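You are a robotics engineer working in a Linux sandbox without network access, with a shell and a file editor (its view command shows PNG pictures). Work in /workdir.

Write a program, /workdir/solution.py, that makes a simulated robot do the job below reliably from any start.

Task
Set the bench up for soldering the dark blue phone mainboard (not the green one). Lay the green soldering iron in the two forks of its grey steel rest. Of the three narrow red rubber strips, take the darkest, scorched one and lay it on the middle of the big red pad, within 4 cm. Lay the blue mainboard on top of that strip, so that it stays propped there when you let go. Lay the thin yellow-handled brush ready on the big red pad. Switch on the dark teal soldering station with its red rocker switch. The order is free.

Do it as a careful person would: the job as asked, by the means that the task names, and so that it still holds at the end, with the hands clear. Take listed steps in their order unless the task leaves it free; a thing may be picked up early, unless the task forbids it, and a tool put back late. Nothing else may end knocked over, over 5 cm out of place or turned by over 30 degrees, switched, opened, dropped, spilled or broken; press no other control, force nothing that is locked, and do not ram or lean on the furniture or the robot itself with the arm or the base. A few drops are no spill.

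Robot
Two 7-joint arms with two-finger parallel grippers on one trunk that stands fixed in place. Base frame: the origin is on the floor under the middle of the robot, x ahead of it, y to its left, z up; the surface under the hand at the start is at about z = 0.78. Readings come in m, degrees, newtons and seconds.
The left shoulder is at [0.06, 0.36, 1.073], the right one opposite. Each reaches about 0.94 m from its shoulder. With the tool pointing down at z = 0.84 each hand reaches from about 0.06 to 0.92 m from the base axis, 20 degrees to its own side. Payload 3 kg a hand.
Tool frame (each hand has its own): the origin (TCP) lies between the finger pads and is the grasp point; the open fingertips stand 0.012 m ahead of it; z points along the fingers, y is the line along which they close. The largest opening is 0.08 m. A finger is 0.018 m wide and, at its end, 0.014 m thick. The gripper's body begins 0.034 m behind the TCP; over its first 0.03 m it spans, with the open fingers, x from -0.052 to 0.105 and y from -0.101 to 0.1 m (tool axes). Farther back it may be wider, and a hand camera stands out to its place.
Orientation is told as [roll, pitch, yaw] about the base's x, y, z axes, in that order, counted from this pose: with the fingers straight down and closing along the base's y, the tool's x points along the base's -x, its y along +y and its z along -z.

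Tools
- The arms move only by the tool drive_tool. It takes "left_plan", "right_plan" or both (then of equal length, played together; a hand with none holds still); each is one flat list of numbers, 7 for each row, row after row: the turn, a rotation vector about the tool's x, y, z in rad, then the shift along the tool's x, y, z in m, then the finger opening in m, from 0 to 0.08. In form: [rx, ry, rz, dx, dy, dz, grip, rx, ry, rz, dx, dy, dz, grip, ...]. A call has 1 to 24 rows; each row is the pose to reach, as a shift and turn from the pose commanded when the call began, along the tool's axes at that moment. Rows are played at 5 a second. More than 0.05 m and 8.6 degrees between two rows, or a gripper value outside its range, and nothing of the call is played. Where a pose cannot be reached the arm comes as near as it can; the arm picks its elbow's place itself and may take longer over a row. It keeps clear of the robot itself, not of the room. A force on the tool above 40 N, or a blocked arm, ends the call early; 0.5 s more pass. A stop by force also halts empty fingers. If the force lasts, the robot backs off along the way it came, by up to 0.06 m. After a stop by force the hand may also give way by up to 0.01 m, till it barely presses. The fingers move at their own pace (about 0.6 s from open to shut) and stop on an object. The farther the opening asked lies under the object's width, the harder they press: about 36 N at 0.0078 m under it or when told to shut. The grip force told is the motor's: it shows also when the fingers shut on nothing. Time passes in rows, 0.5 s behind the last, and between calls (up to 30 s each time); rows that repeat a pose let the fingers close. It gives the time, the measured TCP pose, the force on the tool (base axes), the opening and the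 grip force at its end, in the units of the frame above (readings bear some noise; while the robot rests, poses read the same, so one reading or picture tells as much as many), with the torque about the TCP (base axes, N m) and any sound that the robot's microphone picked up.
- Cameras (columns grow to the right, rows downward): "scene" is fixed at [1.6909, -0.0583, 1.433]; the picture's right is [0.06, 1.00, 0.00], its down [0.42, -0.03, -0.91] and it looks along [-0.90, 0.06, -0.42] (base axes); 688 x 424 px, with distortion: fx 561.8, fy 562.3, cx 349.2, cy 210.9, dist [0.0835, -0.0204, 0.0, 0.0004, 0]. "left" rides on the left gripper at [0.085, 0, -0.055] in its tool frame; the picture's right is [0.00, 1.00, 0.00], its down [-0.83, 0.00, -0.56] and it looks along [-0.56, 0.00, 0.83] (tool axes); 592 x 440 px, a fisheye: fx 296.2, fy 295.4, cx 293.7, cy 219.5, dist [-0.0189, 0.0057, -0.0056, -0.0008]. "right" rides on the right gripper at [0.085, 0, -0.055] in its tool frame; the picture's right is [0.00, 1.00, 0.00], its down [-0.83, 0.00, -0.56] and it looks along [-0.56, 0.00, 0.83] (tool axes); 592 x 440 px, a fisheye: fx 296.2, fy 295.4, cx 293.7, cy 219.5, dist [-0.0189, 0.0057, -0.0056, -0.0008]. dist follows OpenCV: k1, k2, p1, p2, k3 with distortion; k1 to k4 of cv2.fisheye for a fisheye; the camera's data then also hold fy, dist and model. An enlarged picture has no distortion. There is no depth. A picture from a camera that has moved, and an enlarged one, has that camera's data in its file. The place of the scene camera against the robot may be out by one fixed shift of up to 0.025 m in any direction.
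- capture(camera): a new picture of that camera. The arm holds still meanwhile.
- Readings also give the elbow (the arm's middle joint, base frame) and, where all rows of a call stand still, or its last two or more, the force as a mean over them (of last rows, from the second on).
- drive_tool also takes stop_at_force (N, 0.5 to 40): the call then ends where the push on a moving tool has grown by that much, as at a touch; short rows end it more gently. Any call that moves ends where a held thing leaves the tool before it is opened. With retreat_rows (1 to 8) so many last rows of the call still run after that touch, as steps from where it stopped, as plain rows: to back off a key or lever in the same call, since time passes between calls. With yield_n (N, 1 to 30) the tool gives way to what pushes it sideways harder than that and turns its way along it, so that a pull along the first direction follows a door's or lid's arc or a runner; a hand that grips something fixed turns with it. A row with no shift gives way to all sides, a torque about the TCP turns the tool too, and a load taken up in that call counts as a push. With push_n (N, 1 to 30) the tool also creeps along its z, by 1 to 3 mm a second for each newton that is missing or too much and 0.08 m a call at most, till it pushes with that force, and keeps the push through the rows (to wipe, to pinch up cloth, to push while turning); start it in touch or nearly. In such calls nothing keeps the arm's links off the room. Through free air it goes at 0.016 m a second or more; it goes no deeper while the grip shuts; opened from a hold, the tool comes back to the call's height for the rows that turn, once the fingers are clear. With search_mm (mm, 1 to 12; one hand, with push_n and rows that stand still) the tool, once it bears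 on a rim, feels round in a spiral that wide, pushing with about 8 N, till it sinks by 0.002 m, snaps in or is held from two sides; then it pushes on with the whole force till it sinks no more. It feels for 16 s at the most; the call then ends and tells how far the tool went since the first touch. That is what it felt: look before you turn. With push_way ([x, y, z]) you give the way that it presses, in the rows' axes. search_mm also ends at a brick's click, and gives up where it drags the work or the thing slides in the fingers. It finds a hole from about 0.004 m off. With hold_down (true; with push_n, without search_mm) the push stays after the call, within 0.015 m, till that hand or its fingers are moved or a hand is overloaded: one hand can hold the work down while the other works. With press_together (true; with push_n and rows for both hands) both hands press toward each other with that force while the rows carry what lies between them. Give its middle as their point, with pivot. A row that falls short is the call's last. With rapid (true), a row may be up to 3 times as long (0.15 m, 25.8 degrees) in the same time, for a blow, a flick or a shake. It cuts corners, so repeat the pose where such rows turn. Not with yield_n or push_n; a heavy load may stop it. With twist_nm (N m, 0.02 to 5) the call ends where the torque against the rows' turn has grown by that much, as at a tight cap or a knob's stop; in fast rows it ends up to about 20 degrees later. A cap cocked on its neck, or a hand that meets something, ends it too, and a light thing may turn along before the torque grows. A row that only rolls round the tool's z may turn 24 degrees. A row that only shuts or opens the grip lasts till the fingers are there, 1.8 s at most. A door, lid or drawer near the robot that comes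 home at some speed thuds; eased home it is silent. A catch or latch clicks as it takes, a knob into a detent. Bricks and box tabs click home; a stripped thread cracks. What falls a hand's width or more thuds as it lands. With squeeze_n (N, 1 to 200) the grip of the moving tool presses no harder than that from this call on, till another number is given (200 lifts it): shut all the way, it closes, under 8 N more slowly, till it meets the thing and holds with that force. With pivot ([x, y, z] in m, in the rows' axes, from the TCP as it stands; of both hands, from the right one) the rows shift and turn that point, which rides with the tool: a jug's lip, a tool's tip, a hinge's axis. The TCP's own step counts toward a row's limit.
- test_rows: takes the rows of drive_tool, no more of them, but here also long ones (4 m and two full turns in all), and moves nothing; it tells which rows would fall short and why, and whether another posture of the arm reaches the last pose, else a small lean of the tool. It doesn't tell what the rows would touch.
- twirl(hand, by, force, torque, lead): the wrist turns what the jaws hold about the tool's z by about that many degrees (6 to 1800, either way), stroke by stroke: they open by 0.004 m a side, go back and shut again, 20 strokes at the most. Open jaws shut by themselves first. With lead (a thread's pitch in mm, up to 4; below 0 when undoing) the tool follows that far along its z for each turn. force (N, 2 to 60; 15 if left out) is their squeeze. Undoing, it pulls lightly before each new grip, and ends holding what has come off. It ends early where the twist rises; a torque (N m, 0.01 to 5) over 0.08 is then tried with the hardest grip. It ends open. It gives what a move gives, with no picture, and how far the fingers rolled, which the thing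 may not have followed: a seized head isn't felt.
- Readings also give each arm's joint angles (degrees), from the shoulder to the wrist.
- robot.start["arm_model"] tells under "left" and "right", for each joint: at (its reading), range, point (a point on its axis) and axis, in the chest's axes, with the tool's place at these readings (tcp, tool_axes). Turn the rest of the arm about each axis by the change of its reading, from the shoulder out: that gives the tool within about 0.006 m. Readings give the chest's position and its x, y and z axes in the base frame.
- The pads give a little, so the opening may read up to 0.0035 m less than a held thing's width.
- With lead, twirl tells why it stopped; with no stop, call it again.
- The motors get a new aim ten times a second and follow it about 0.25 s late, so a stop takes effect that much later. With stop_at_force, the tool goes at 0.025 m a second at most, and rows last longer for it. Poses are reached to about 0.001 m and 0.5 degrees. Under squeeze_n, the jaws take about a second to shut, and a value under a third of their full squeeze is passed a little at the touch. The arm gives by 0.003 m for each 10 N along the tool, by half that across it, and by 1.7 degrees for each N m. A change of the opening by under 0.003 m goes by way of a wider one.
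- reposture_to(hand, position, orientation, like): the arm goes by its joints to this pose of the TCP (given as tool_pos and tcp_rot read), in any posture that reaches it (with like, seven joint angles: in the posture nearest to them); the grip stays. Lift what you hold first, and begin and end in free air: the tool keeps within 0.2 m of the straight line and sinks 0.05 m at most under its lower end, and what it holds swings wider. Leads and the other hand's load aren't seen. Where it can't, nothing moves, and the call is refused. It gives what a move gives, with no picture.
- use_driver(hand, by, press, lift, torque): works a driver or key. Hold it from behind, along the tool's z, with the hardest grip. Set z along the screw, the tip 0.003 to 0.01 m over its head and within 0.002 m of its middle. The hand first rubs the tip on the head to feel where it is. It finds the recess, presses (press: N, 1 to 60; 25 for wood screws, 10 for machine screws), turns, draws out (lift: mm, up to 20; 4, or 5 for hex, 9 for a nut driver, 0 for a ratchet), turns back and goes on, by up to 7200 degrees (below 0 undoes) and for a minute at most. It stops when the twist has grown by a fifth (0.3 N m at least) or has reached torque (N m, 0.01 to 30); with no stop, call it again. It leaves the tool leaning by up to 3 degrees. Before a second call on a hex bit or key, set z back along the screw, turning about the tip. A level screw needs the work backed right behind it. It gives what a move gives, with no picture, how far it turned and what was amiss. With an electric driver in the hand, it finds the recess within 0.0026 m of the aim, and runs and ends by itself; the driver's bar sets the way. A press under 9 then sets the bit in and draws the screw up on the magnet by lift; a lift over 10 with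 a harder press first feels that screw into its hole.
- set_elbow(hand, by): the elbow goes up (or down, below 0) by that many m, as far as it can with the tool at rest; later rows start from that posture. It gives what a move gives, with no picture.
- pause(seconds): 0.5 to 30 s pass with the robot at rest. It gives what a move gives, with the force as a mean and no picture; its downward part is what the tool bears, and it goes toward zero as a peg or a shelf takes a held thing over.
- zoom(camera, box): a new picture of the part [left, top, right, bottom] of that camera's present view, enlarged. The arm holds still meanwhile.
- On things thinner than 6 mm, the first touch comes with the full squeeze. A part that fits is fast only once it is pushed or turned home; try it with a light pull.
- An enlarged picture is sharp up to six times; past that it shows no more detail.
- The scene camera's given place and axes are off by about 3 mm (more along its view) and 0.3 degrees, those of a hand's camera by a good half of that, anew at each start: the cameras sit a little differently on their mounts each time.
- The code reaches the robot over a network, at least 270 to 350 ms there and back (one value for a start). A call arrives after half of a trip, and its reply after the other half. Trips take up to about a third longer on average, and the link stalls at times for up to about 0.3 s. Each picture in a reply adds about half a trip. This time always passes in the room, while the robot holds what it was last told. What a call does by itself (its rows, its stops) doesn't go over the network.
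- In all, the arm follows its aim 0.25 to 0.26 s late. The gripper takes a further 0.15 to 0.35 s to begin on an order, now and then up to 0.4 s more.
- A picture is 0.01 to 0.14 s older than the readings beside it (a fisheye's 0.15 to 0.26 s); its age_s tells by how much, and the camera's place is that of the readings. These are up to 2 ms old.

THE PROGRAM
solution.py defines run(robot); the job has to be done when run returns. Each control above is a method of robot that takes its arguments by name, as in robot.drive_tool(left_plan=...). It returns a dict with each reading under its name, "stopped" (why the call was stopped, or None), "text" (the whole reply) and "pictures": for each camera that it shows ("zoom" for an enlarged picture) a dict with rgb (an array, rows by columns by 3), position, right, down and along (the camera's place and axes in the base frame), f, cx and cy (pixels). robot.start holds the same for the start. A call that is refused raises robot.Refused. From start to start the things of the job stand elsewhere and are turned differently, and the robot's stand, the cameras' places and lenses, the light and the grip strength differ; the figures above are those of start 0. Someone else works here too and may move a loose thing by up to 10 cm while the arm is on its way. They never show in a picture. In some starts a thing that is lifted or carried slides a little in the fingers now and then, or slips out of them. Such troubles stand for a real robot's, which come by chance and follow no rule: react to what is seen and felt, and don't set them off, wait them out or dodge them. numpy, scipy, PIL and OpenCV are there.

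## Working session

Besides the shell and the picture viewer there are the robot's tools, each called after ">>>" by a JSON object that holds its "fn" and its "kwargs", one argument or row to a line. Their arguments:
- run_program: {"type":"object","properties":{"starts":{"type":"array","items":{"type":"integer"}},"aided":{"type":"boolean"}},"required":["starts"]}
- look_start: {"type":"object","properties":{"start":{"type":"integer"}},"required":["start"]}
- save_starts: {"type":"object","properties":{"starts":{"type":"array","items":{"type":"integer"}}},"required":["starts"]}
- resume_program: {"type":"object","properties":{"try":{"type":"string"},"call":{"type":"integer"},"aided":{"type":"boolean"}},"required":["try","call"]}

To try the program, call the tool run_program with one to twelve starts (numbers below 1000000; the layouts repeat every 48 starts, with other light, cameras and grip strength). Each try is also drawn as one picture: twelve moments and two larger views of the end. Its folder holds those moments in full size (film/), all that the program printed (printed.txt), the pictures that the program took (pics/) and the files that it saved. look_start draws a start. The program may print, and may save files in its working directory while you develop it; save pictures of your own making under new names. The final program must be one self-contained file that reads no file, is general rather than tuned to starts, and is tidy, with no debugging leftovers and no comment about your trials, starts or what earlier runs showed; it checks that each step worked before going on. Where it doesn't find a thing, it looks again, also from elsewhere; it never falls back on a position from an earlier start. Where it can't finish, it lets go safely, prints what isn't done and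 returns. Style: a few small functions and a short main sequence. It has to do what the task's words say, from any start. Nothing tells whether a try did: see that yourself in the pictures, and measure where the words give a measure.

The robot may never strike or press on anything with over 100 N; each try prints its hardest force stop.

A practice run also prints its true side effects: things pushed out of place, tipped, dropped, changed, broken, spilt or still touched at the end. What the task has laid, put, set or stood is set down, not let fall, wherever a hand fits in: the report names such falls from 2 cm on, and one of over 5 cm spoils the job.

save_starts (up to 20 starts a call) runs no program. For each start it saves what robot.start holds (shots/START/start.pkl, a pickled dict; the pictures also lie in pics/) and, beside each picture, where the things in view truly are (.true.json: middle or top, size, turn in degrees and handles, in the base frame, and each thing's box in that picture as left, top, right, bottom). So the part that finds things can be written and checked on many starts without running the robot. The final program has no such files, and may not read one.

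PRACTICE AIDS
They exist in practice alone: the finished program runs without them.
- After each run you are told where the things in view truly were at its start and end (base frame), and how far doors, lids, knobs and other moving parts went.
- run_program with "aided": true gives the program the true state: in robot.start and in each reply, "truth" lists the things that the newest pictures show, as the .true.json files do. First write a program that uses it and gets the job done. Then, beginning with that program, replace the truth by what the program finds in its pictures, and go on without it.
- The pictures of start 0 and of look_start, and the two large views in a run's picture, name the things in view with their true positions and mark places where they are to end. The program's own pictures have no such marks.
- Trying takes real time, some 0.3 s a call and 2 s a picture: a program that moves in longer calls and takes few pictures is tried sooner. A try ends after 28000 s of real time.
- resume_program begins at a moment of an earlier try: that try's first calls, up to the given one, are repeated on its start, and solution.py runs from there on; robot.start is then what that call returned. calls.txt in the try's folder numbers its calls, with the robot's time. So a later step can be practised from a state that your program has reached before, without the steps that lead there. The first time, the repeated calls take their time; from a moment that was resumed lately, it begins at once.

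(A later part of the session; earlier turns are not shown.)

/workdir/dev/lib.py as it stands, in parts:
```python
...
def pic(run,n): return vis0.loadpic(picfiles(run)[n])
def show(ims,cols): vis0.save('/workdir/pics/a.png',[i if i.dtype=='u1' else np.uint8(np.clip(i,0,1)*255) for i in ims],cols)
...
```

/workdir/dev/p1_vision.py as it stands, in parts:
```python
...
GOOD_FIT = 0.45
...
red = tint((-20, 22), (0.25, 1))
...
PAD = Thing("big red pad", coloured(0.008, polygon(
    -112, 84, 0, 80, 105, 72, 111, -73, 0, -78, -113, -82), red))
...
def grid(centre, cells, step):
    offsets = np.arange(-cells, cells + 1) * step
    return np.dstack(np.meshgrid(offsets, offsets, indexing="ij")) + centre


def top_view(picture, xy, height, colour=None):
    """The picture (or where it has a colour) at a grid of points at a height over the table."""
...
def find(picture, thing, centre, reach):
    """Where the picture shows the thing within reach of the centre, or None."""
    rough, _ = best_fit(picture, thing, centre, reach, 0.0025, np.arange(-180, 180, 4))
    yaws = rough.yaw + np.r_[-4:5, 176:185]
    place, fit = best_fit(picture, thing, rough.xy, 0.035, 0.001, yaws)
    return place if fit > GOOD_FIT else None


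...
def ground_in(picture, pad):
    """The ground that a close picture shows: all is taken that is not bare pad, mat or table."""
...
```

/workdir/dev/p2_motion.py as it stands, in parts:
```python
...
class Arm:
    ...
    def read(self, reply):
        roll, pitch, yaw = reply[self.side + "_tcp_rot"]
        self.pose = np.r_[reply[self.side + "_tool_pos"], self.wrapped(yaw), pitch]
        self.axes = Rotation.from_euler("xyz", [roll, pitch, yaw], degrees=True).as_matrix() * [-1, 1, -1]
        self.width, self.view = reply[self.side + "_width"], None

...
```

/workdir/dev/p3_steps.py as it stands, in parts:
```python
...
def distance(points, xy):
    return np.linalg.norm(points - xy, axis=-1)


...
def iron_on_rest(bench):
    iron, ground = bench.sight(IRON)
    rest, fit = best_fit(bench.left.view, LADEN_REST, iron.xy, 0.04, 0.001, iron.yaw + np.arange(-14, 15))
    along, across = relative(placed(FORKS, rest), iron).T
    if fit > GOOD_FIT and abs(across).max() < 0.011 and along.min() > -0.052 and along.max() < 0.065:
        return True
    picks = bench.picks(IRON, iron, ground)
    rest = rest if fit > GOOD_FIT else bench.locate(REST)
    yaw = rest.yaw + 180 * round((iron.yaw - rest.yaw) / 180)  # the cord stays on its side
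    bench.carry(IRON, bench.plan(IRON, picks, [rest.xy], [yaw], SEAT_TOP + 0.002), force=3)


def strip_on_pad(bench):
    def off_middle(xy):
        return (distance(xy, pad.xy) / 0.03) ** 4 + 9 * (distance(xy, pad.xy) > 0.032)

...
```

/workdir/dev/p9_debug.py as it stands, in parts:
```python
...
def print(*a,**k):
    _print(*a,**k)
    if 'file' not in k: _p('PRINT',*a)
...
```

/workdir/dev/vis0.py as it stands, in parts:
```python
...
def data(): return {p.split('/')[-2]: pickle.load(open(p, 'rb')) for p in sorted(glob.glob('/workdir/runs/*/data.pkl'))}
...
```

```bash
cd /workdir && cat dev/p9_debug.py dev/make.py dev/lib.py dev/t6.py; ls runs
```

```text
# ---- dev only
import pickle, time as _time
_names={PAD.name:'red soldering pad',STRIP.name:'scorched rubber block',BOARD.name:'blue phone mainboard',IRON.name:'soldering iron',BRUSH.name:'yellow flux brush',REST.name:'iron rest',SWITCH.name:'soldering station switch'}
_T={'t':0,'n':0,'truth':{}}
def _f(a,n=4): return np.round(np.asarray(a,float),n).tolist()
def _wrap(o,name,after):
    f=getattr(o,name) if not isinstance(o,dict) else o[name]
    def g(*a,**k):
        r=f(*a,**k); after(r,*a,**k); return r
    setattr(o,name,g) if not isinstance(o,dict) else o.__setitem__(name,g)
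_log=open('log.txt','w')
def _p(*a): print('%6.1f #%d'%(_T['t'],_T['n']),*a,file=_log,flush=True)
def _fit(r,picture,thing,centre,reach,step,yaws):
    if step<0.002:
        t=picture.get('truth',{}).get(_names[thing.name]); e=''
        if t:
            c=np.array(t.get('centre',t.get('top')))[:2]
            if thing is IRON: c=placed([0.013,0],Place(c,t['yaw']))
            e='err %s truth %s'%(_f((r[0].xy-c)*1000,1),[t.get(k) for k in('centre','yaw','tilt')])
        _p('  fit',thing.name,'wide' if picture.get('model') else 'zoom',_f(r[0].xy),int(r[0].yaw),'%.2f'%r[1],e)
_wrap(globals(),'best_fit',_fit)
_carry=Bench.carry
def _c(s,thing,plan,**k):
    _p('CARRY',thing.name,'%.2f'%plan.cost,tuple(plan.grip),_f(plan.start,3),_f(plan.goal,3)); _carry(s,thing,plan,**k)
Bench.carry=_c
_wrap(Bench,'slide_out',lambda r,s,*a:_p('SLID',_f(s.hints[STRIP.name])))
_wrap(Arm,'touch',lambda r,s,pose,*a,**k:_p('touch',_f(s.pose),'off',_f((s.pose-pose)[:3]*1000,1)))
_wrap(Arm,'jaws',lambda r,s,o,**k:_p('jaws',round(o,4),s.width))
_wrap(Arm,'calibrate',lambda r,s,*a:_p('camera error',_f(s.camera_error*1000,1)))
class _Spy:
    def __init__(s,r): s.r=r; s.start=r.start; s.Refused=r.Refused
    def __getattr__(s,name):
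        def call(**k):
            t0=_time.time(); r=getattr(s.r,name)(**k); _T[name]=_T.get(name,0)+_time.time()-t0; _T['t']=r.get('time',_T['t']); _T['n']+=1
            for p in r.get('pictures',{}).values(): p['truth']={t['name']:t for t in r.get('truth',[])}
            if name=='drive_tool':
                side='left' if 'left_plan' in k else 'right'
                if r['stopped'] and 'as much as was asked' not in r['stopped'] or r.get('heard') or any('reach' in q for q in r): _p('!!',r[side+'_tool_pos'],r[side+'_tcp_rot'],r[side+'_width'],r['stopped'],r.get('heard'),[(q,v) for q,v in r.items() if 'reach' in q],r[side+'_joint angles'])
            return r
        return call
_run=run; _Bench=Bench.__init__
def _init(s,robot): _Bench(s,robot); _T['bench']=s
Bench.__init__=_init
_print=print
def print(*a,**k):
    _print(*a,**k)
    if 'file' not in k: _p('PRINT',*a)
def run(robot):
    t0=_time.time()
    try: _run(_Spy(robot))
    finally: np.save('relief.npy',np.float16(_T['bench'].relief.heights-TABLE)); _p('real',_time.time()-t0,'cpu',_time.process_time(),{k:round(_T.get(k,0)) for k in('drive_tool','zoom','capture')})
import sys
parts=['p1_vision.py','p2_motion.py','p3_steps.py']+(['p9_debug.py'] if 'dbg' in sys.argv else [])
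open('/workdir/solution.py','w').write(''.join(open('/workdir/dev/'+p).read() for p in parts))
import sys,glob,json,types,numpy as np,cv2,vis0
src=open('/workdir/dev/p1_vision.py').read()+open('/workdir/dev/p2_motion.py').read()+open('/workdir/dev/p3_steps.py').read()
exec(src,globals())
def picfiles(run):
    calls=[l.split() for l in open(f'/workdir/runs/{run}/calls.txt')]
    files=sorted(glob.glob(f'/workdir/runs/{run}/pics/*.png'),key=lambda f:int(f.split('/')[-1].split('_')[0]))[3:]
    return dict(zip([int(c[0]) for c in calls if c[3] in('zoom','capture')],files))
def pic(run,n): return vis0.loadpic(picfiles(run)[n])
def show(ims,cols): vis0.save('/workdir/pics/a.png',[i if i.dtype=='u1' else np.uint8(np.clip(i,0,1)*255) for i in ims],cols)
def find2(picture, thing, centre, reach):
    rough, f0 = best_fit(picture, thing, centre, reach, 0.0025, np.arange(-180, 180, 4))
    place, fit = best_fit(picture, thing, rough.xy, 0.035, 0.001, rough.yaw + np.r_[-4:5,176:185])
    return np.round(place.xy,4).tolist(),int(place.yaw),round(float(f0),2),round(float(fit),2)
from lib import *
import time,pickle
class Stop(Exception): pass
def draw(im,c,res,pts,col):
    for q in np.int32(np.rint((pts-c)/res+(len(im)-1)/2)):
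        if (q>=0).all() and (q<len(im)-1).all(): im[q[0]:q[0]+2,q[1]:q[1]+2]=col
def fake(pictures,relief=None):
    st=pickle.load(open('/workdir/shots/0/start.pkl','rb')); b=Bench(types.SimpleNamespace(start=st))
    if relief is not None: b.relief.heights=np.load(relief).astype(float)+TABLE
    def locate(thing,arm=None):
        b.left.view=p=pictures.get(thing.name,pictures['*']); return find(p,thing,p['position'][:2],0.14)
    b.locate=locate; b.scan=lambda xy:None; b.out=[]
    b.carry=lambda thing,plan,**k:b.out.append((thing,plan)); b.slide_out=lambda *a:b.out.append((None,None))
    return b
def plot(b,p,c):
    res=0.0008; xy=grid(c,200,res); im=top_view(p,xy,0.008)[0]; g=ground_in(p,b.pad)
    t=g.taken[tuple(np.int32((xy-g.xy[0,0])*1000+.5).clip(0,400).transpose(2,0,1))]; im[t]=im[t]*0.5+[0,0.25,0]
    for thing,plan in b.out:
        if not thing: print('slide'); continue
        print(thing.name,'%.2f'%plan.cost,tuple(plan.grip),np.round(plan.start,3),np.round(plan.goal,3),np.round(plan.goal[:2]-b.pad.xy,3))
        draw(im,c,res,placed(fingertips(gap(plan.grip)),Place(plan.start[:2],plan.start[3])),(1,1,0))
        G=Place(plan.goal[:2],plan.goal[3]); draw(im,c,res,placed(fingertips(plan.grip.width+0.01),G),(1,1,1))
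        draw(im,c,res,placed(relative(body(thing),Place(plan.grip.spot,plan.grip.turn)),G),(0,1,1))
    return im
if __name__=='__main__':
    R='010_start0'; ims=[]
    for step,pp in((strip_on_pad,{'*':243,STRIP.name:245}),(strip_on_pad,{'*':259,STRIP.name:261}),(strip_on_pad,{'*':271,STRIP.name:273}),(board_on_strip,{'*':287})):
        P={k:pic(R,n) for k,n in pp.items()}; b=fake(P,f'../runs/{R}/relief.npy'); b.pad=Place(np.array([0.371,0.019]),-92); t0=time.time(); step(b); print('%.1fs'%(time.time()-t0))
        ims.append(plot(b,P['*'],b.pad.xy))
    b.out=[]; ims.append(plot(b,pic(R,261),np.array([0.41,0.14])))
    h=np.load(f'../runs/{R}/relief.npy').astype('f4')[50:290,120:360]; ims.append(cv2.resize(cv2.applyColorMap(np.uint8(np.clip(np.sqrt(h.clip(0)/0.25)*255,0,255)),cv2.COLORMAP_TURBO)[...,::-1],(401,401),interpolation=0))
    show(ims,3)
    for n in (26,38,74):
        p=pic(R,n); iron=find(p,IRON,p['position'][:2],0.12); print(iron,best_fit(p,LADEN_REST,iron.xy,0.04,0.001,iron.yaw+np.arange(-14,15)))
    print([lamp_lit(pic(R,n),Place(np.array([0.606,-0.168]),0)) for n in(437,444)])
002_start0
003_start0
004_start0
005_start0
006_start0
007_start0
008_start1
008_start11
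008_start3
008_start4
009_start0
010_start0
```

```bash
cd /workdir/dev && cat vis0.py | head -40 && cat > t7.py <<'EOF'
from lib import *
D=vis0.data()
print(type(D), [ (k, list(v.keys())) for k,v in D.items()] if isinstance(D,dict) else len(D))
ims=[]
pics=[pic('010_start0',243)]+[D[k]['pad'] for k in D]
for p in pics:
    pad=find(p,PAD,p['position'][:2],0.14)
    xy=grid(pad.xy,120,0.001)
    v=top_view(p,xy,0.007)[0]
    soft=top_view(p,xy,0.007,red)[0]
    def rubber(rgb):
        s=(rgb[...,0]-rgb[...,1:].mean(axis=2))/(rgb[...,0]+0.02)
        r=red(rgb)
        return r&(s>0.72*np.median(s[r]))
    s2=top_view(p,xy,0.007,rubber)[0]
    ims+= [cv2.resize(i,None,fx=1.3,fy=1.3) for i in (v,np.dstack([soft>0.6,soft>0.9,soft>0.9])*1.0,np.dstack([s2>0.6,s2>0.85,s2>0.85])*1.0)]
show([np.float32(i) for i in ims],6)
EOF
python t7.py
```

```text
import numpy as np, cv2, pickle, glob
def project(pic, pts):
    rel = np.asarray(pts, float) - pic["position"]
    depth = np.maximum(rel @ pic["along"], 1e-6)
    a, b = rel @ pic["right"] / depth, rel @ pic["down"] / depth
    clear = b < 0.23
    if pic.get("model") == "fisheye":
        r = np.maximum(np.hypot(a, b), 1e-9); t = np.arctan(r)
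        s = t * np.polyval([*pic["dist"][::-1], 1], t * t) / r
        a, b = a * s, b * s; clear &= t < 0.98
    u, v = pic["f"] * a + pic["cx"], pic.get("fy", pic["f"]) * b + pic["cy"]
    h, w = pic["rgb"].shape[:2]
    return u, v, clear & (u >= 0) & (u <= w - 1) & (v >= 0) & (v <= h - 1)
def ortho(pic, c, half, z, res):
    s = np.arange(-half, half + res / 2, res)
    X, Y = np.meshgrid(c[0] + s, c[1] + s, indexing="ij")
    u, v, ok = project(pic, np.dstack([X, Y, np.full_like(X, z)]))
    im = cv2.remap(pic["rgb"], u.astype("f4"), v.astype("f4"), cv2.INTER_LINEAR)
    im[~ok] = 0
    return im, ok
def save(name, ims, cols):
    h = max(i.shape[0] for i in ims); w = max(i.shape[1] for i in ims); rows = -(-len(ims) // cols)
    o = np.zeros((h * rows, w * cols, 3), "u1")
    for k, i in enumerate(ims):
        if i.ndim == 2: i = np.dstack([i] * 3)
        o[k // cols * h:k // cols * h + i.shape[0], k % cols * w:k % cols * w + i.shape[1]] = i
    cv2.imwrite(name, o[..., ::-1])
def data(): return {p.split('/')[-2]: pickle.load(open(p, 'rb')) for p in sorted(glob.glob('/workdir/runs/*/data.pkl'))}
import json
def loadpic(p):
    d=json.load(open(p[:-4]+'.json')); d={k:(np.array(v) if isinstance(v,list) else v) for k,v in d.items()}
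    d['rgb']=cv2.imread(p)[...,::-1].copy(); return d
<class 'dict'> [('008_start1', ['truth', 'sw_far', 'sw', 'survey', 'rest', 'pad', 'far', 'brush0', 'brush1', 'brush']), ('008_start11', ['truth', 'sw_far', 'sw', 'survey', 'rest', 'pad', 'far', 'brush0', 'brush1', 'brush']), ('008_start3', ['truth', 'sw_far', 'sw', 'survey', 'rest', 'pad', 'far', 'brush0', 'brush1', 'brush']), ('008_start4', ['truth', 'sw_far', 'sw', 'survey', 'rest', 'pad', 'far', 'brush0', 'brush1', 'brush'])]
```

View /workdir/pics/a.png

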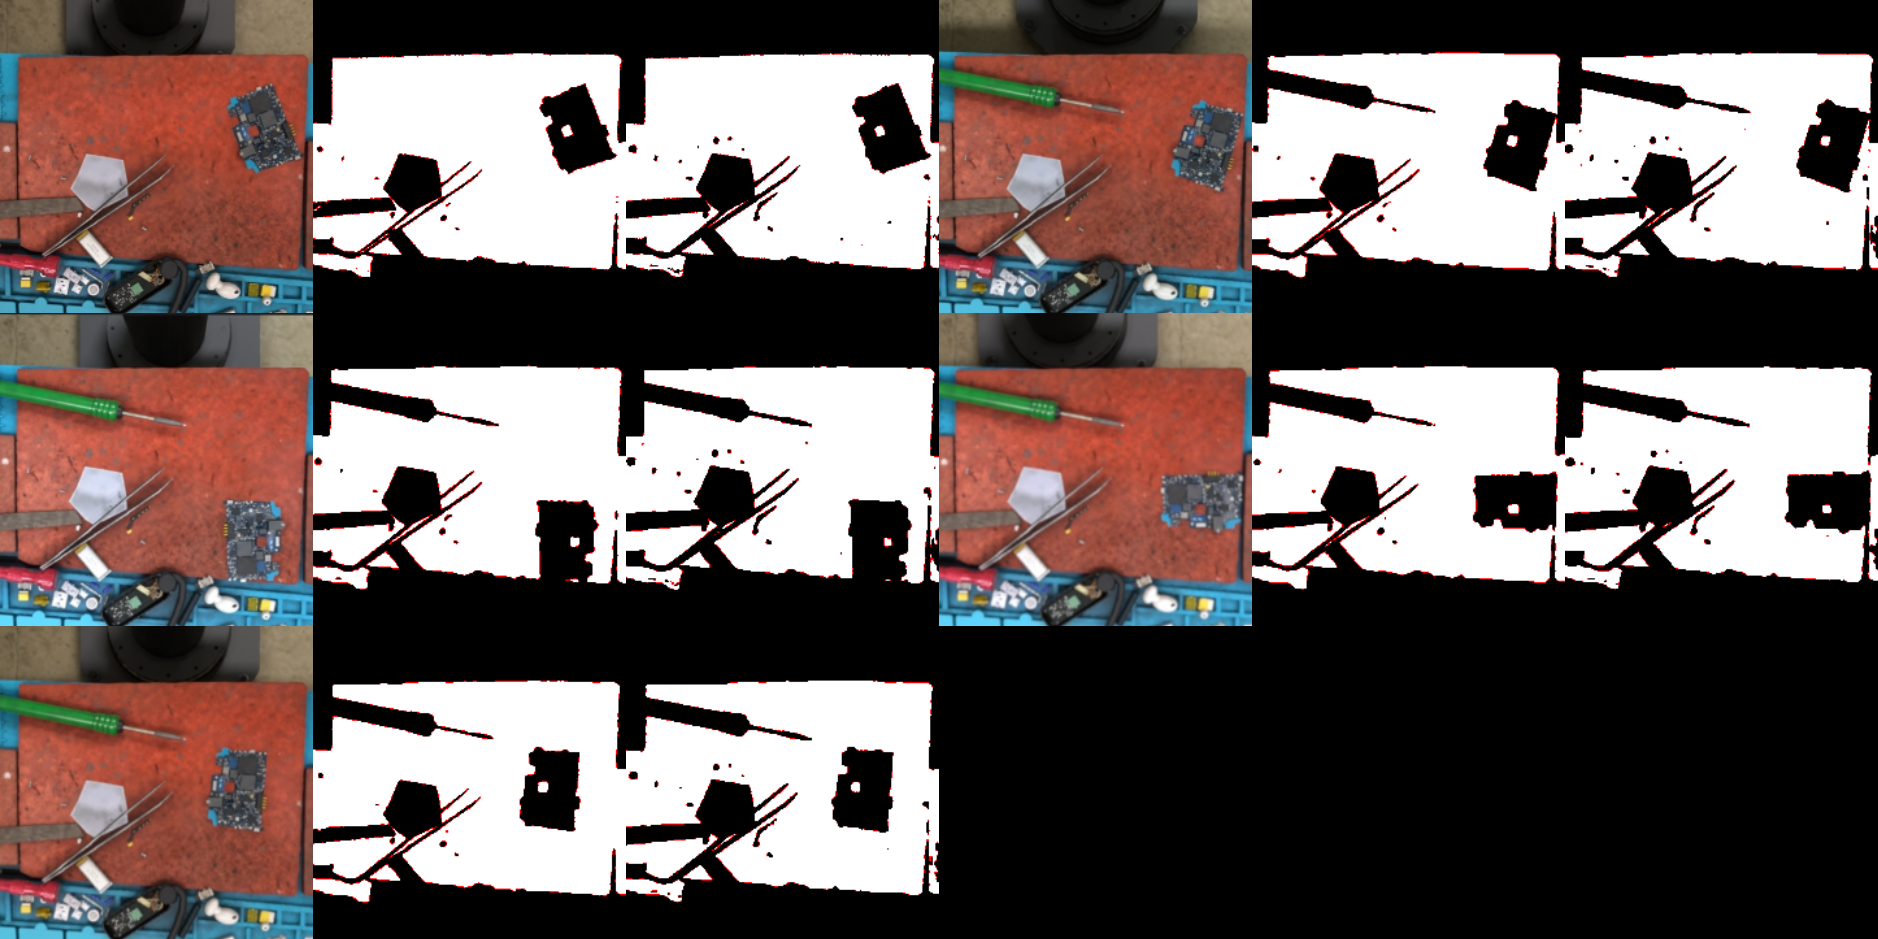

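```bash
cd /workdir/dev && cat > t7.py <<'EOF'
from lib import *
ims=[]
for n in (243,259,271):
    p=pic('010_start0',n)
    pad=find(p,PAD,p['position'][:2],0.14); print(pad, p['position'])
    g=ground_in(p,pad)
    v=top_view(p,g.xy,0.007)[0]
    ims+=[v,np.float32(np.dstack([g.taken]*3))]
show([np.float32(i) for i in ims],4)
EOF
python t7.py
```

```text
Place(xy=array([0.3682, 0.0194]), yaw=np.int64(-92)) [0.3657 0.0199 1.0906]
Place(xy=array([0.3695, 0.0156]), yaw=np.int64(-92)) [0.373  0.0191 1.0898]
Place(xy=array([0.3708, 0.016 ]), yaw=np.int64(-92)) [0.3708 0.018  1.0886]
```

View /workdir/pics/a.png

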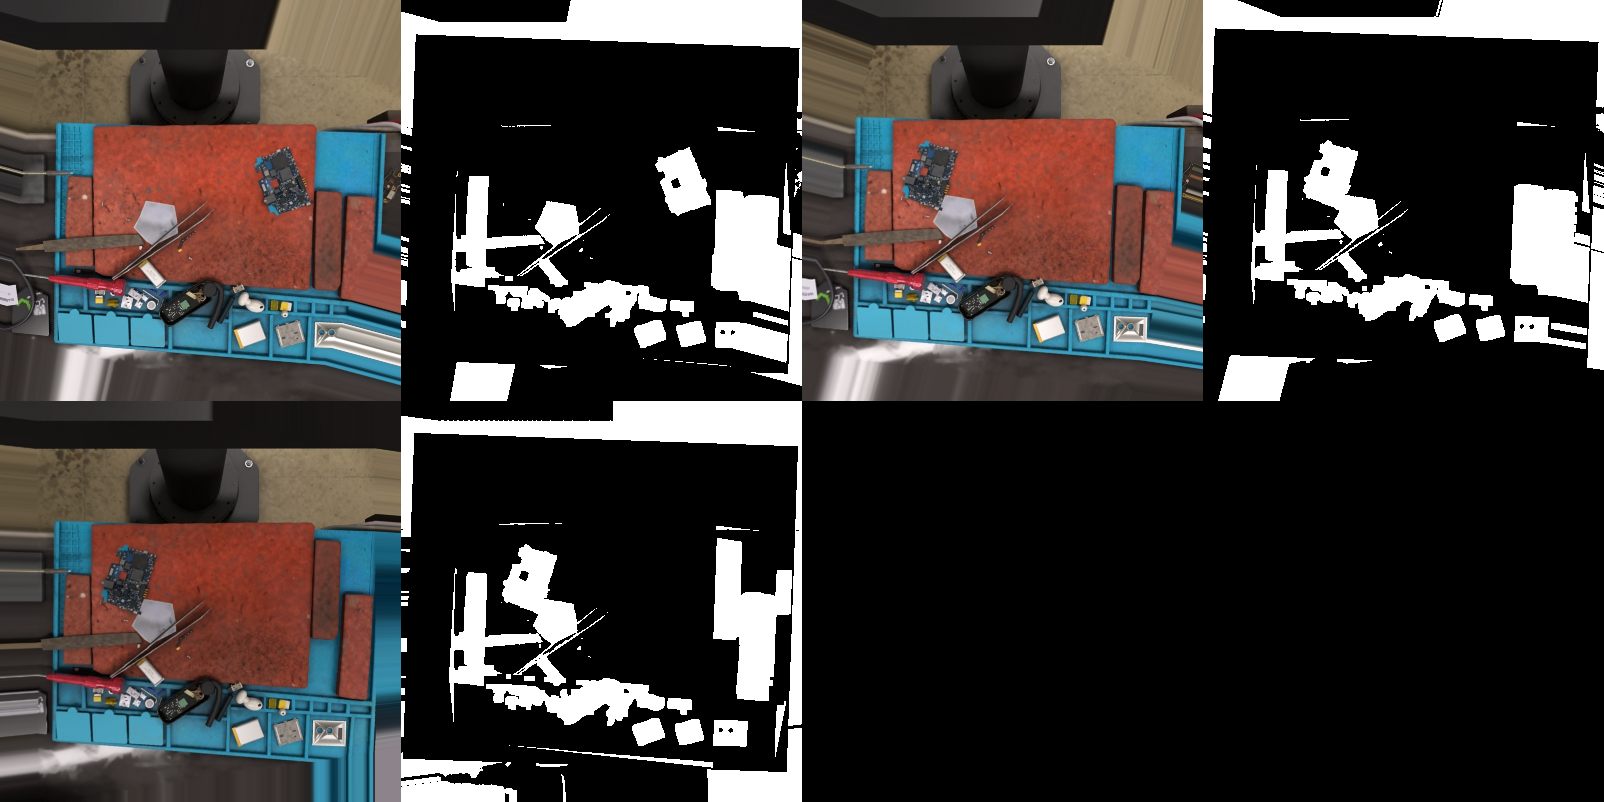

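```bash
cd /workdir/dev && python t6.py
```

```text
3.1s
blue mainboard 1.00 ((-0.004, 0.0), 0, 0, 0, 0.044) [ 0.343  0.098  0.8   21.     0.   ] [ 0.323 -0.053  0.8   -2.     0.   ] [-0.045 -0.072]
2.3s
slide
2.7s
scorched strip 1.66 ((-0.024, 0.0), 0, 0, 0, 0.027) [ 0.336  0.144  0.8   -2.     0.   ] [ 3.77e-01  5.90e-02  8.04e-01 -1.12e+02  0.00e+00] [0.006 0.043]
1.0s
blue mainboard 4.70 ((0.0, 0.004), 270, 0, 0, 0.061) [ 3.49e-01 -5.00e-02  8.00e-01 -1.08e+02  0.00e+00] [  0.361   0.045   0.808 -19.      0.   ] [-0.01   0.026]
Place(xy=array([ 0.3192, -0.0595]), yaw=np.int64(-101)) (Place(xy=array([ 0.3412, -0.0965]), yaw=np.int64(-87)), np.float32(0.12259929))
Place(xy=array([ 0.3419, -0.197 ]), yaw=np.int64(-90)) (Place(xy=array([ 0.3449, -0.206 ]), yaw=np.int64(-89)), np.float32(0.5167103))
Place(xy=array([ 0.3399, -0.1975]), yaw=np.int64(-90)) (Place(xy=array([ 0.3429, -0.2025]), yaw=np.int64(-89)), np.float32(0.50199157))
[np.False_, np.True_]
```

View /workdir/pics/a.png

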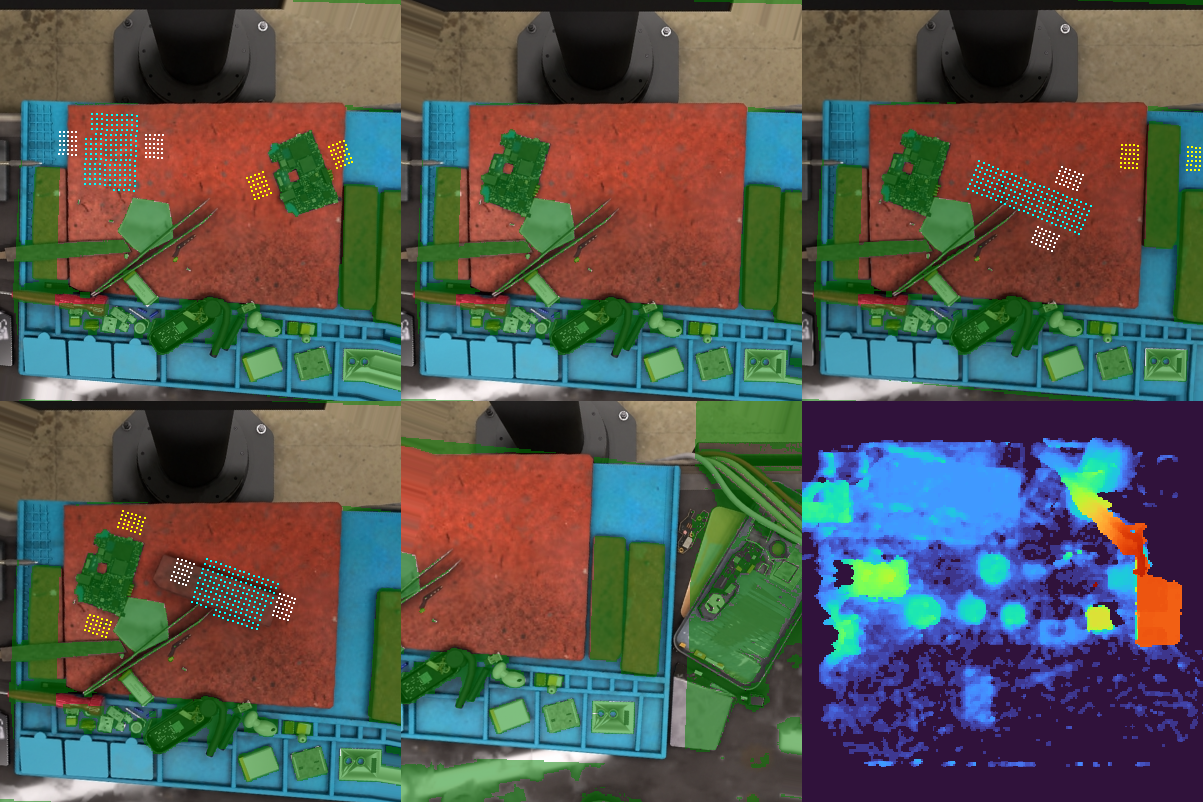

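```bash
cd /workdir/dev && python - <<'EOF'
s=open('p3_steps.py').read()
s=s.replace("return (distance(xy, pad.xy) / 0.03) ** 4 + 9 * (distance(xy, pad.xy) > 0.032)","return distance(xy, pad.xy) / 0.12 + 9 * (distance(xy, pad.xy) > 0.03)")
s=s.replace("""    if fit > GOOD_FIT and abs(across)""","""    close_by = fit > 0.3
    if close_by and abs(across)""").replace("rest = rest if fit > GOOD_FIT else","rest = rest if close_by else")
open('p3_steps.py','w').write(s)
EOF
python t6.py | head -8; cd .. && python dev/make.py dbg
```

```text
3.9s
blue mainboard 1.00 ((-0.004, 0.0), 0, 0, 0, 0.044) [ 0.343  0.098  0.8   21.     0.   ] [ 0.323 -0.053  0.8   -2.     0.   ] [-0.045 -0.072]
2.9s
slide
3.4s
scorched strip 1.40 ((-0.024, 0.0), 0, 0, 0, 0.027) [ 0.336  0.144  0.8   -2.     0.   ] [ 3.66e-01  6.80e-02  8.04e-01 -1.02e+02  0.00e+00] [-0.005  0.052]
1.6s
blue mainboard 4.70 ((0.0, 0.004), 270, 0, 0, 0.061) [ 3.49e-01 -5.00e-02  8.00e-01 -1.08e+02  0.00e+00] [  0.361   0.045   0.808 -19.      0.   ] [-0.01   0.026]
```

>>> {"fn": "run_program", "kwargs": {
  "starts": [0,3],
  "aided": true
}}

```text
start 0: the program ran to its end; ended at 551 s after 211 calls; force stops 1, the hardest at 40 N; side effects: none; picture: runs/011_start0/film.png
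truly, at the start (base frame, m): soldering iron middle [0.321, -0.047, 0.795], turned -101.0 degrees; iron rest top [0.347, -0.205, 0.804], turned -90.0 degrees; scorched rubber block middle [0.409, 0.145, 0.787], turned 0.0 degrees; red soldering pad middle [0.372, 0.02, 0.785], turned -92.0 degrees; blue phone mainboard middle [0.351, 0.098, 0.79], turned 22.0 degrees; yellow flux brush middle [0.859, 0.248, 0.784], turned 112.0 degrees; soldering station switch middle [0.606, -0.168, 0.83], turned to -12.0 degrees (shut -12.0, open 12.0); flux jar lid middle [0.6, 0.14, 0.801], turned -90.0 degrees; fan rotor middle [0.585, -0.43, 0.847], turned to -0.0 degrees (shut 0.0, open 360.0); flux jar middle [0.6, 0.14, 0.791], turned -90.0 degrees; board brush middle [0.591, 0.289, 0.786], turned -82.0 degrees; tan supply lead middle [0.415, 0.328, 0.845]; broken display piece middle [0.498, 0.225, 0.781], turned 0.0 degrees; camera bracket middle [0.506, 0.151, 0.784], turned -92.0 degrees; solder mask jar lid middle [0.71, 0.185, 0.805], turned -90.0 degrees; black jack adapter middle [0.492, 0.264, 0.783], turned -98.0 degrees
truly, at the end (base frame, m): soldering iron middle [0.344, -0.188, 0.811], turned -89.0 degrees; iron rest top [0.347, -0.205, 0.804], turned -90.0 degrees; scorched rubber block middle [0.364, 0.049, 0.792], turned 19.0 degrees; red soldering pad middle [0.372, 0.02, 0.785], turned -92.0 degrees; blue phone mainboard middle [0.356, 0.048, 0.798], turned 20.0 degrees; yellow flux brush middle [0.316, -0.006, 0.792], turned 98.0 degrees; soldering station switch middle [0.606, -0.168, 0.83], turned to 12.0 degrees (shut -12.0, open 12.0); tin heat shield middle [0.392, -0.027, 0.788], turned -90.0 degrees; tweezers arm middle [0.411, -0.027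, 0.793], turned to -0.0 degrees (shut 0.0, open 5.0); tiny screw middle [0.388, -0.054, 0.789], turned -101.0 degrees; key flex strip middle [0.409, 0.003, 0.788], turned -42.0 degrees; curved tweezers middle [0.413, -0.019, 0.792], turned -56.0 degrees; tiny screw middle [0.372, -0.08, 0.789], turned -10.0 degrees; glue crumb middle [0.416, -0.042, 0.789], turned -90.0 degrees; tiny screw middle [0.427, 0.008, 0.789], turned -121.0 degrees; silicone work mat middle [0.415, 0.034, 0.784], turned -92.0 degrees
truly, parts that move: soldering station switch turns from -12 (shut) to 12 (open) degrees: -12 at the start, -12 to 12 on the way, 12 at the end; fan rotor turns from 0 (shut) to 360 (open) degrees: -0 at the start, -0 to -0 on the way, -0 at the end; tweezers arm turns from 0 (shut) to 5 (open) degrees: -0 at the start, -0 to -0 on the way, -0 at the end; left mat lid turns from 0 (shut) to 130 (open) degrees: -0 at the start, -0 to -0 on the way, -0 at the end; temperature dial turns from 0 (shut) to 240 (open) degrees: 120 at the start, 120 to 120 on the way, 120 at the end; charger switch turns from -12 (shut) to 12 (open) degrees: -12 at the start, -12 to -12 on the way, -12 at the end; curing box lid turns from 0 (shut) to 100 (open) degrees: -0 at the start, -0 to -0 on the way, -0 at the end; curing box button slides from 0 (shut) to 2 (open) mm: -0 at the start, -0 to -0 on the way, -0 at the end
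strip_on_pad: stopped in row 1 (left hand): the force on the tool passed its limit at 40 N (the readings are from after the stop); the commanded pose is now the measured one
board_on_strip: the scorched strip is nowhere to be seen
strip_on_pad: the scorched strip is nowhere to be seen
board_on_strip: the scorched strip is nowhere to be seen
Not done: strip on pad, board on strip

start 3: the program ran to its end; ended at 579 s after 327 calls; force stops 0; side effects: driver red was pushed out of place; warranty tag was pushed out of place; picture: runs/011_start3/film.png
truly, at the start (base frame, m): soldering iron middle [0.321, 0.053, 0.795], turned -101.0 degrees; iron rest top [0.347, -0.105, 0.804], turned -90.0 degrees; scorched rubber block middle [0.409, 0.245, 0.787], turned 0.0 degrees; red soldering pad middle [0.372, 0.12, 0.785], turned -92.0 degrees; blue phone mainboard middle [0.396, 0.2, 0.79], turned 91.0 degrees; yellow flux brush middle [0.835, 0.531, 0.784], turned -51.0 degrees; soldering station switch middle [0.606, -0.068, 0.83], turned to -12.0 degrees (shut -12.0, open 12.0); tan supply lead middle [0.415, 0.428, 0.845]; white supply lead middle [0.401, 0.43, 0.844]; beige supply lead middle [0.409, 0.438, 0.84]; red supply lead middle [0.388, 0.44, 0.832]; charger switch middle [0.54, 0.625, 0.987], turned to -12.0 degrees (shut -12.0, open 12.0); black jack adapter middle [0.492, 0.364, 0.783], turned -98.0 degrees; broken display piece middle [0.498, 0.325, 0.781], turned 0.0 degrees; earbud case lid middle [0.368, 0.466, 0.823], turned to -0.0 degrees (shut 0.0, open 105.0); long rubber block middle [0.417, 0.275, 0.787], turned 0.0 degrees
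truly, at the end (base frame, m): soldering iron middle [0.345, -0.096, 0.811], turned -97.0 degrees; iron rest top [0.343, -0.112, 0.804], turned -87.0 degrees; scorched rubber block middle [0.346, 0.129, 0.792], turned -92.0 degrees; red soldering pad middle [0.375, 0.118, 0.785], turned -93.0 degrees; blue phone mainboard middle [0.399, 0.198, 0.79], turned 91.0 degrees; yellow flux brush middle [0.311, 0.139, 0.792], turned 89.0 degrees; soldering station switch middle [0.606, -0.068, 0.83], turned to -12.0 degrees (shut -12.0, open 12.0); silicone work mat middle [0.415, 0.134, 0.784], turned -92.0 degrees; charging board middle [0.353, 0.314, 0.781], turned -28.0 degrees; long rubber block middle [0.417, 0.275, 0.787], turned 0.0 degrees; tin heat shield middle [0.394, 0.071, 0.788], turned -91.0 degrees; earpiece speaker middle [0.459, 0.154, 0.789], turned -57.0 degrees; tweezers arm middle [0.414, 0.071, 0.793], turned to -0.0 degrees (shut 0.0, open 5.0); curved tweezers middle [0.415, 0.08, 0.792], turned -55.0 degrees; white earbud middle [0.47, 0.169, 0.791], turned -102.0 degrees; earbud cell middle [0.475, 0.204, 0.785], turned -100.0 degrees
truly, parts that move: soldering station switch turns from -12 (shut) to 12 (open) degrees: -12 at the start, -12 to -12 on the way, -12 at the end; charger switch turns from -12 (shut) to 12 (open) degrees: -12 at the start, -12 to -12 on the way, -12 at the end; earbud case lid turns from 0 (shut) to 105 (open) degrees: -0 at the start, -0 to -0 on the way, -0 at the end; temperature dial turns from 0 (shut) to 240 (open) degrees: 120 at the start, 120 to 120 on the way, 120 at the end; right mat lid turns from 0 (shut) to 130 (open) degrees: -0 at the start, -0 to -0 on the way, -0 at the end; middle mat lid turns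 from 0 (shut) to 130 (open) degrees: -0 at the start, -0 to -0 on the way, -0 at the end; tweezers arm turns from 0 (shut) to 5 (open) degrees: -0 at the start, -0 to -0 on the way, -0 at the end; curing box lid turns from 0 (shut) to 100 (open) degrees: -0 at the start, -0 to -0 on the way, -0 at the end
clear: a pose is out of reach
iron_on_rest: a pose is out of reach
The left hand could not get clear: a pose is out of reach
strip_on_pad: a pose is out of reach
The left hand could not get clear: a pose is out of reach
strip_on_pad: a pose is out of reach
The left hand could not get clear: a pose is out of reach
strip_on_pad: a pose is out of reach
The left hand could not get clear: a pose is out of reach
strip_on_pad: a pose is out of reach
The left hand could not get clear: a pose is out of reach
strip_on_pad: a pose is out of reach
The left hand could not get clear: a pose is out of reach
strip_on_pad: a pose is out of reach
The left hand could not get clear: a pose is out of reach
strip_on_pad: a pose is out of reach
The left hand could not get clear: a pose is out of reach
strip_on_pad: a pose is out of reach
The left hand could not get clear: a pose is out of reach
board_on_strip: a pose is out of reach
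The left hand could not get clear: a pose is out of reach
board_on_strip: a pose is out of reach
The left hand could not get clear: a pose is out of reach
board_on_strip: a pose is out of reach
The left hand could not get clear: a pose is out of reach
board_on_strip: a pose is out of reach
The left hand could not get clear: a pose is out of reach
board_on_strip: a pose is out of reach
The left hand could not get clear: a pose is out of reach
board_on_strip: a pose is out of reach
The left hand could not get clear: a pose is out of reach
board_on_strip: a pose is out of reach
The left hand could not get clear: a pose is out of reach
board_on_strip: a pose is out of reach
The left hand could not get clear: a pose is out of reach
brush_on_pad: a pose is out of reach
The left hand could not get clear: a pose is out of reach
brush_on_pad: a pose is out of reach
The left hand could not get clear: a pose is out of reach
brush_on_pad: a pose is out of reach
The left hand could not get clear: a pose is out of reach
brush_on_pad: a pose is out of reach
The left hand could not get clear: a pose is out of reach
brush_on_pad: a pose is out of reach
The left hand could not get clear: a pose is out of reach
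brush_on_pad: a pose is out of reach
The left hand could not get clear: a pose is out of reach
brush_on_pad: a pose is out of reach
The left hand could not get clear: a pose is out of reach
brush_on_pad: a pose is out of reach
The left hand could not get clear: a pose is out of reach
Not done: iron on rest, strip on pad, board on strip, brush on pad, station on
```

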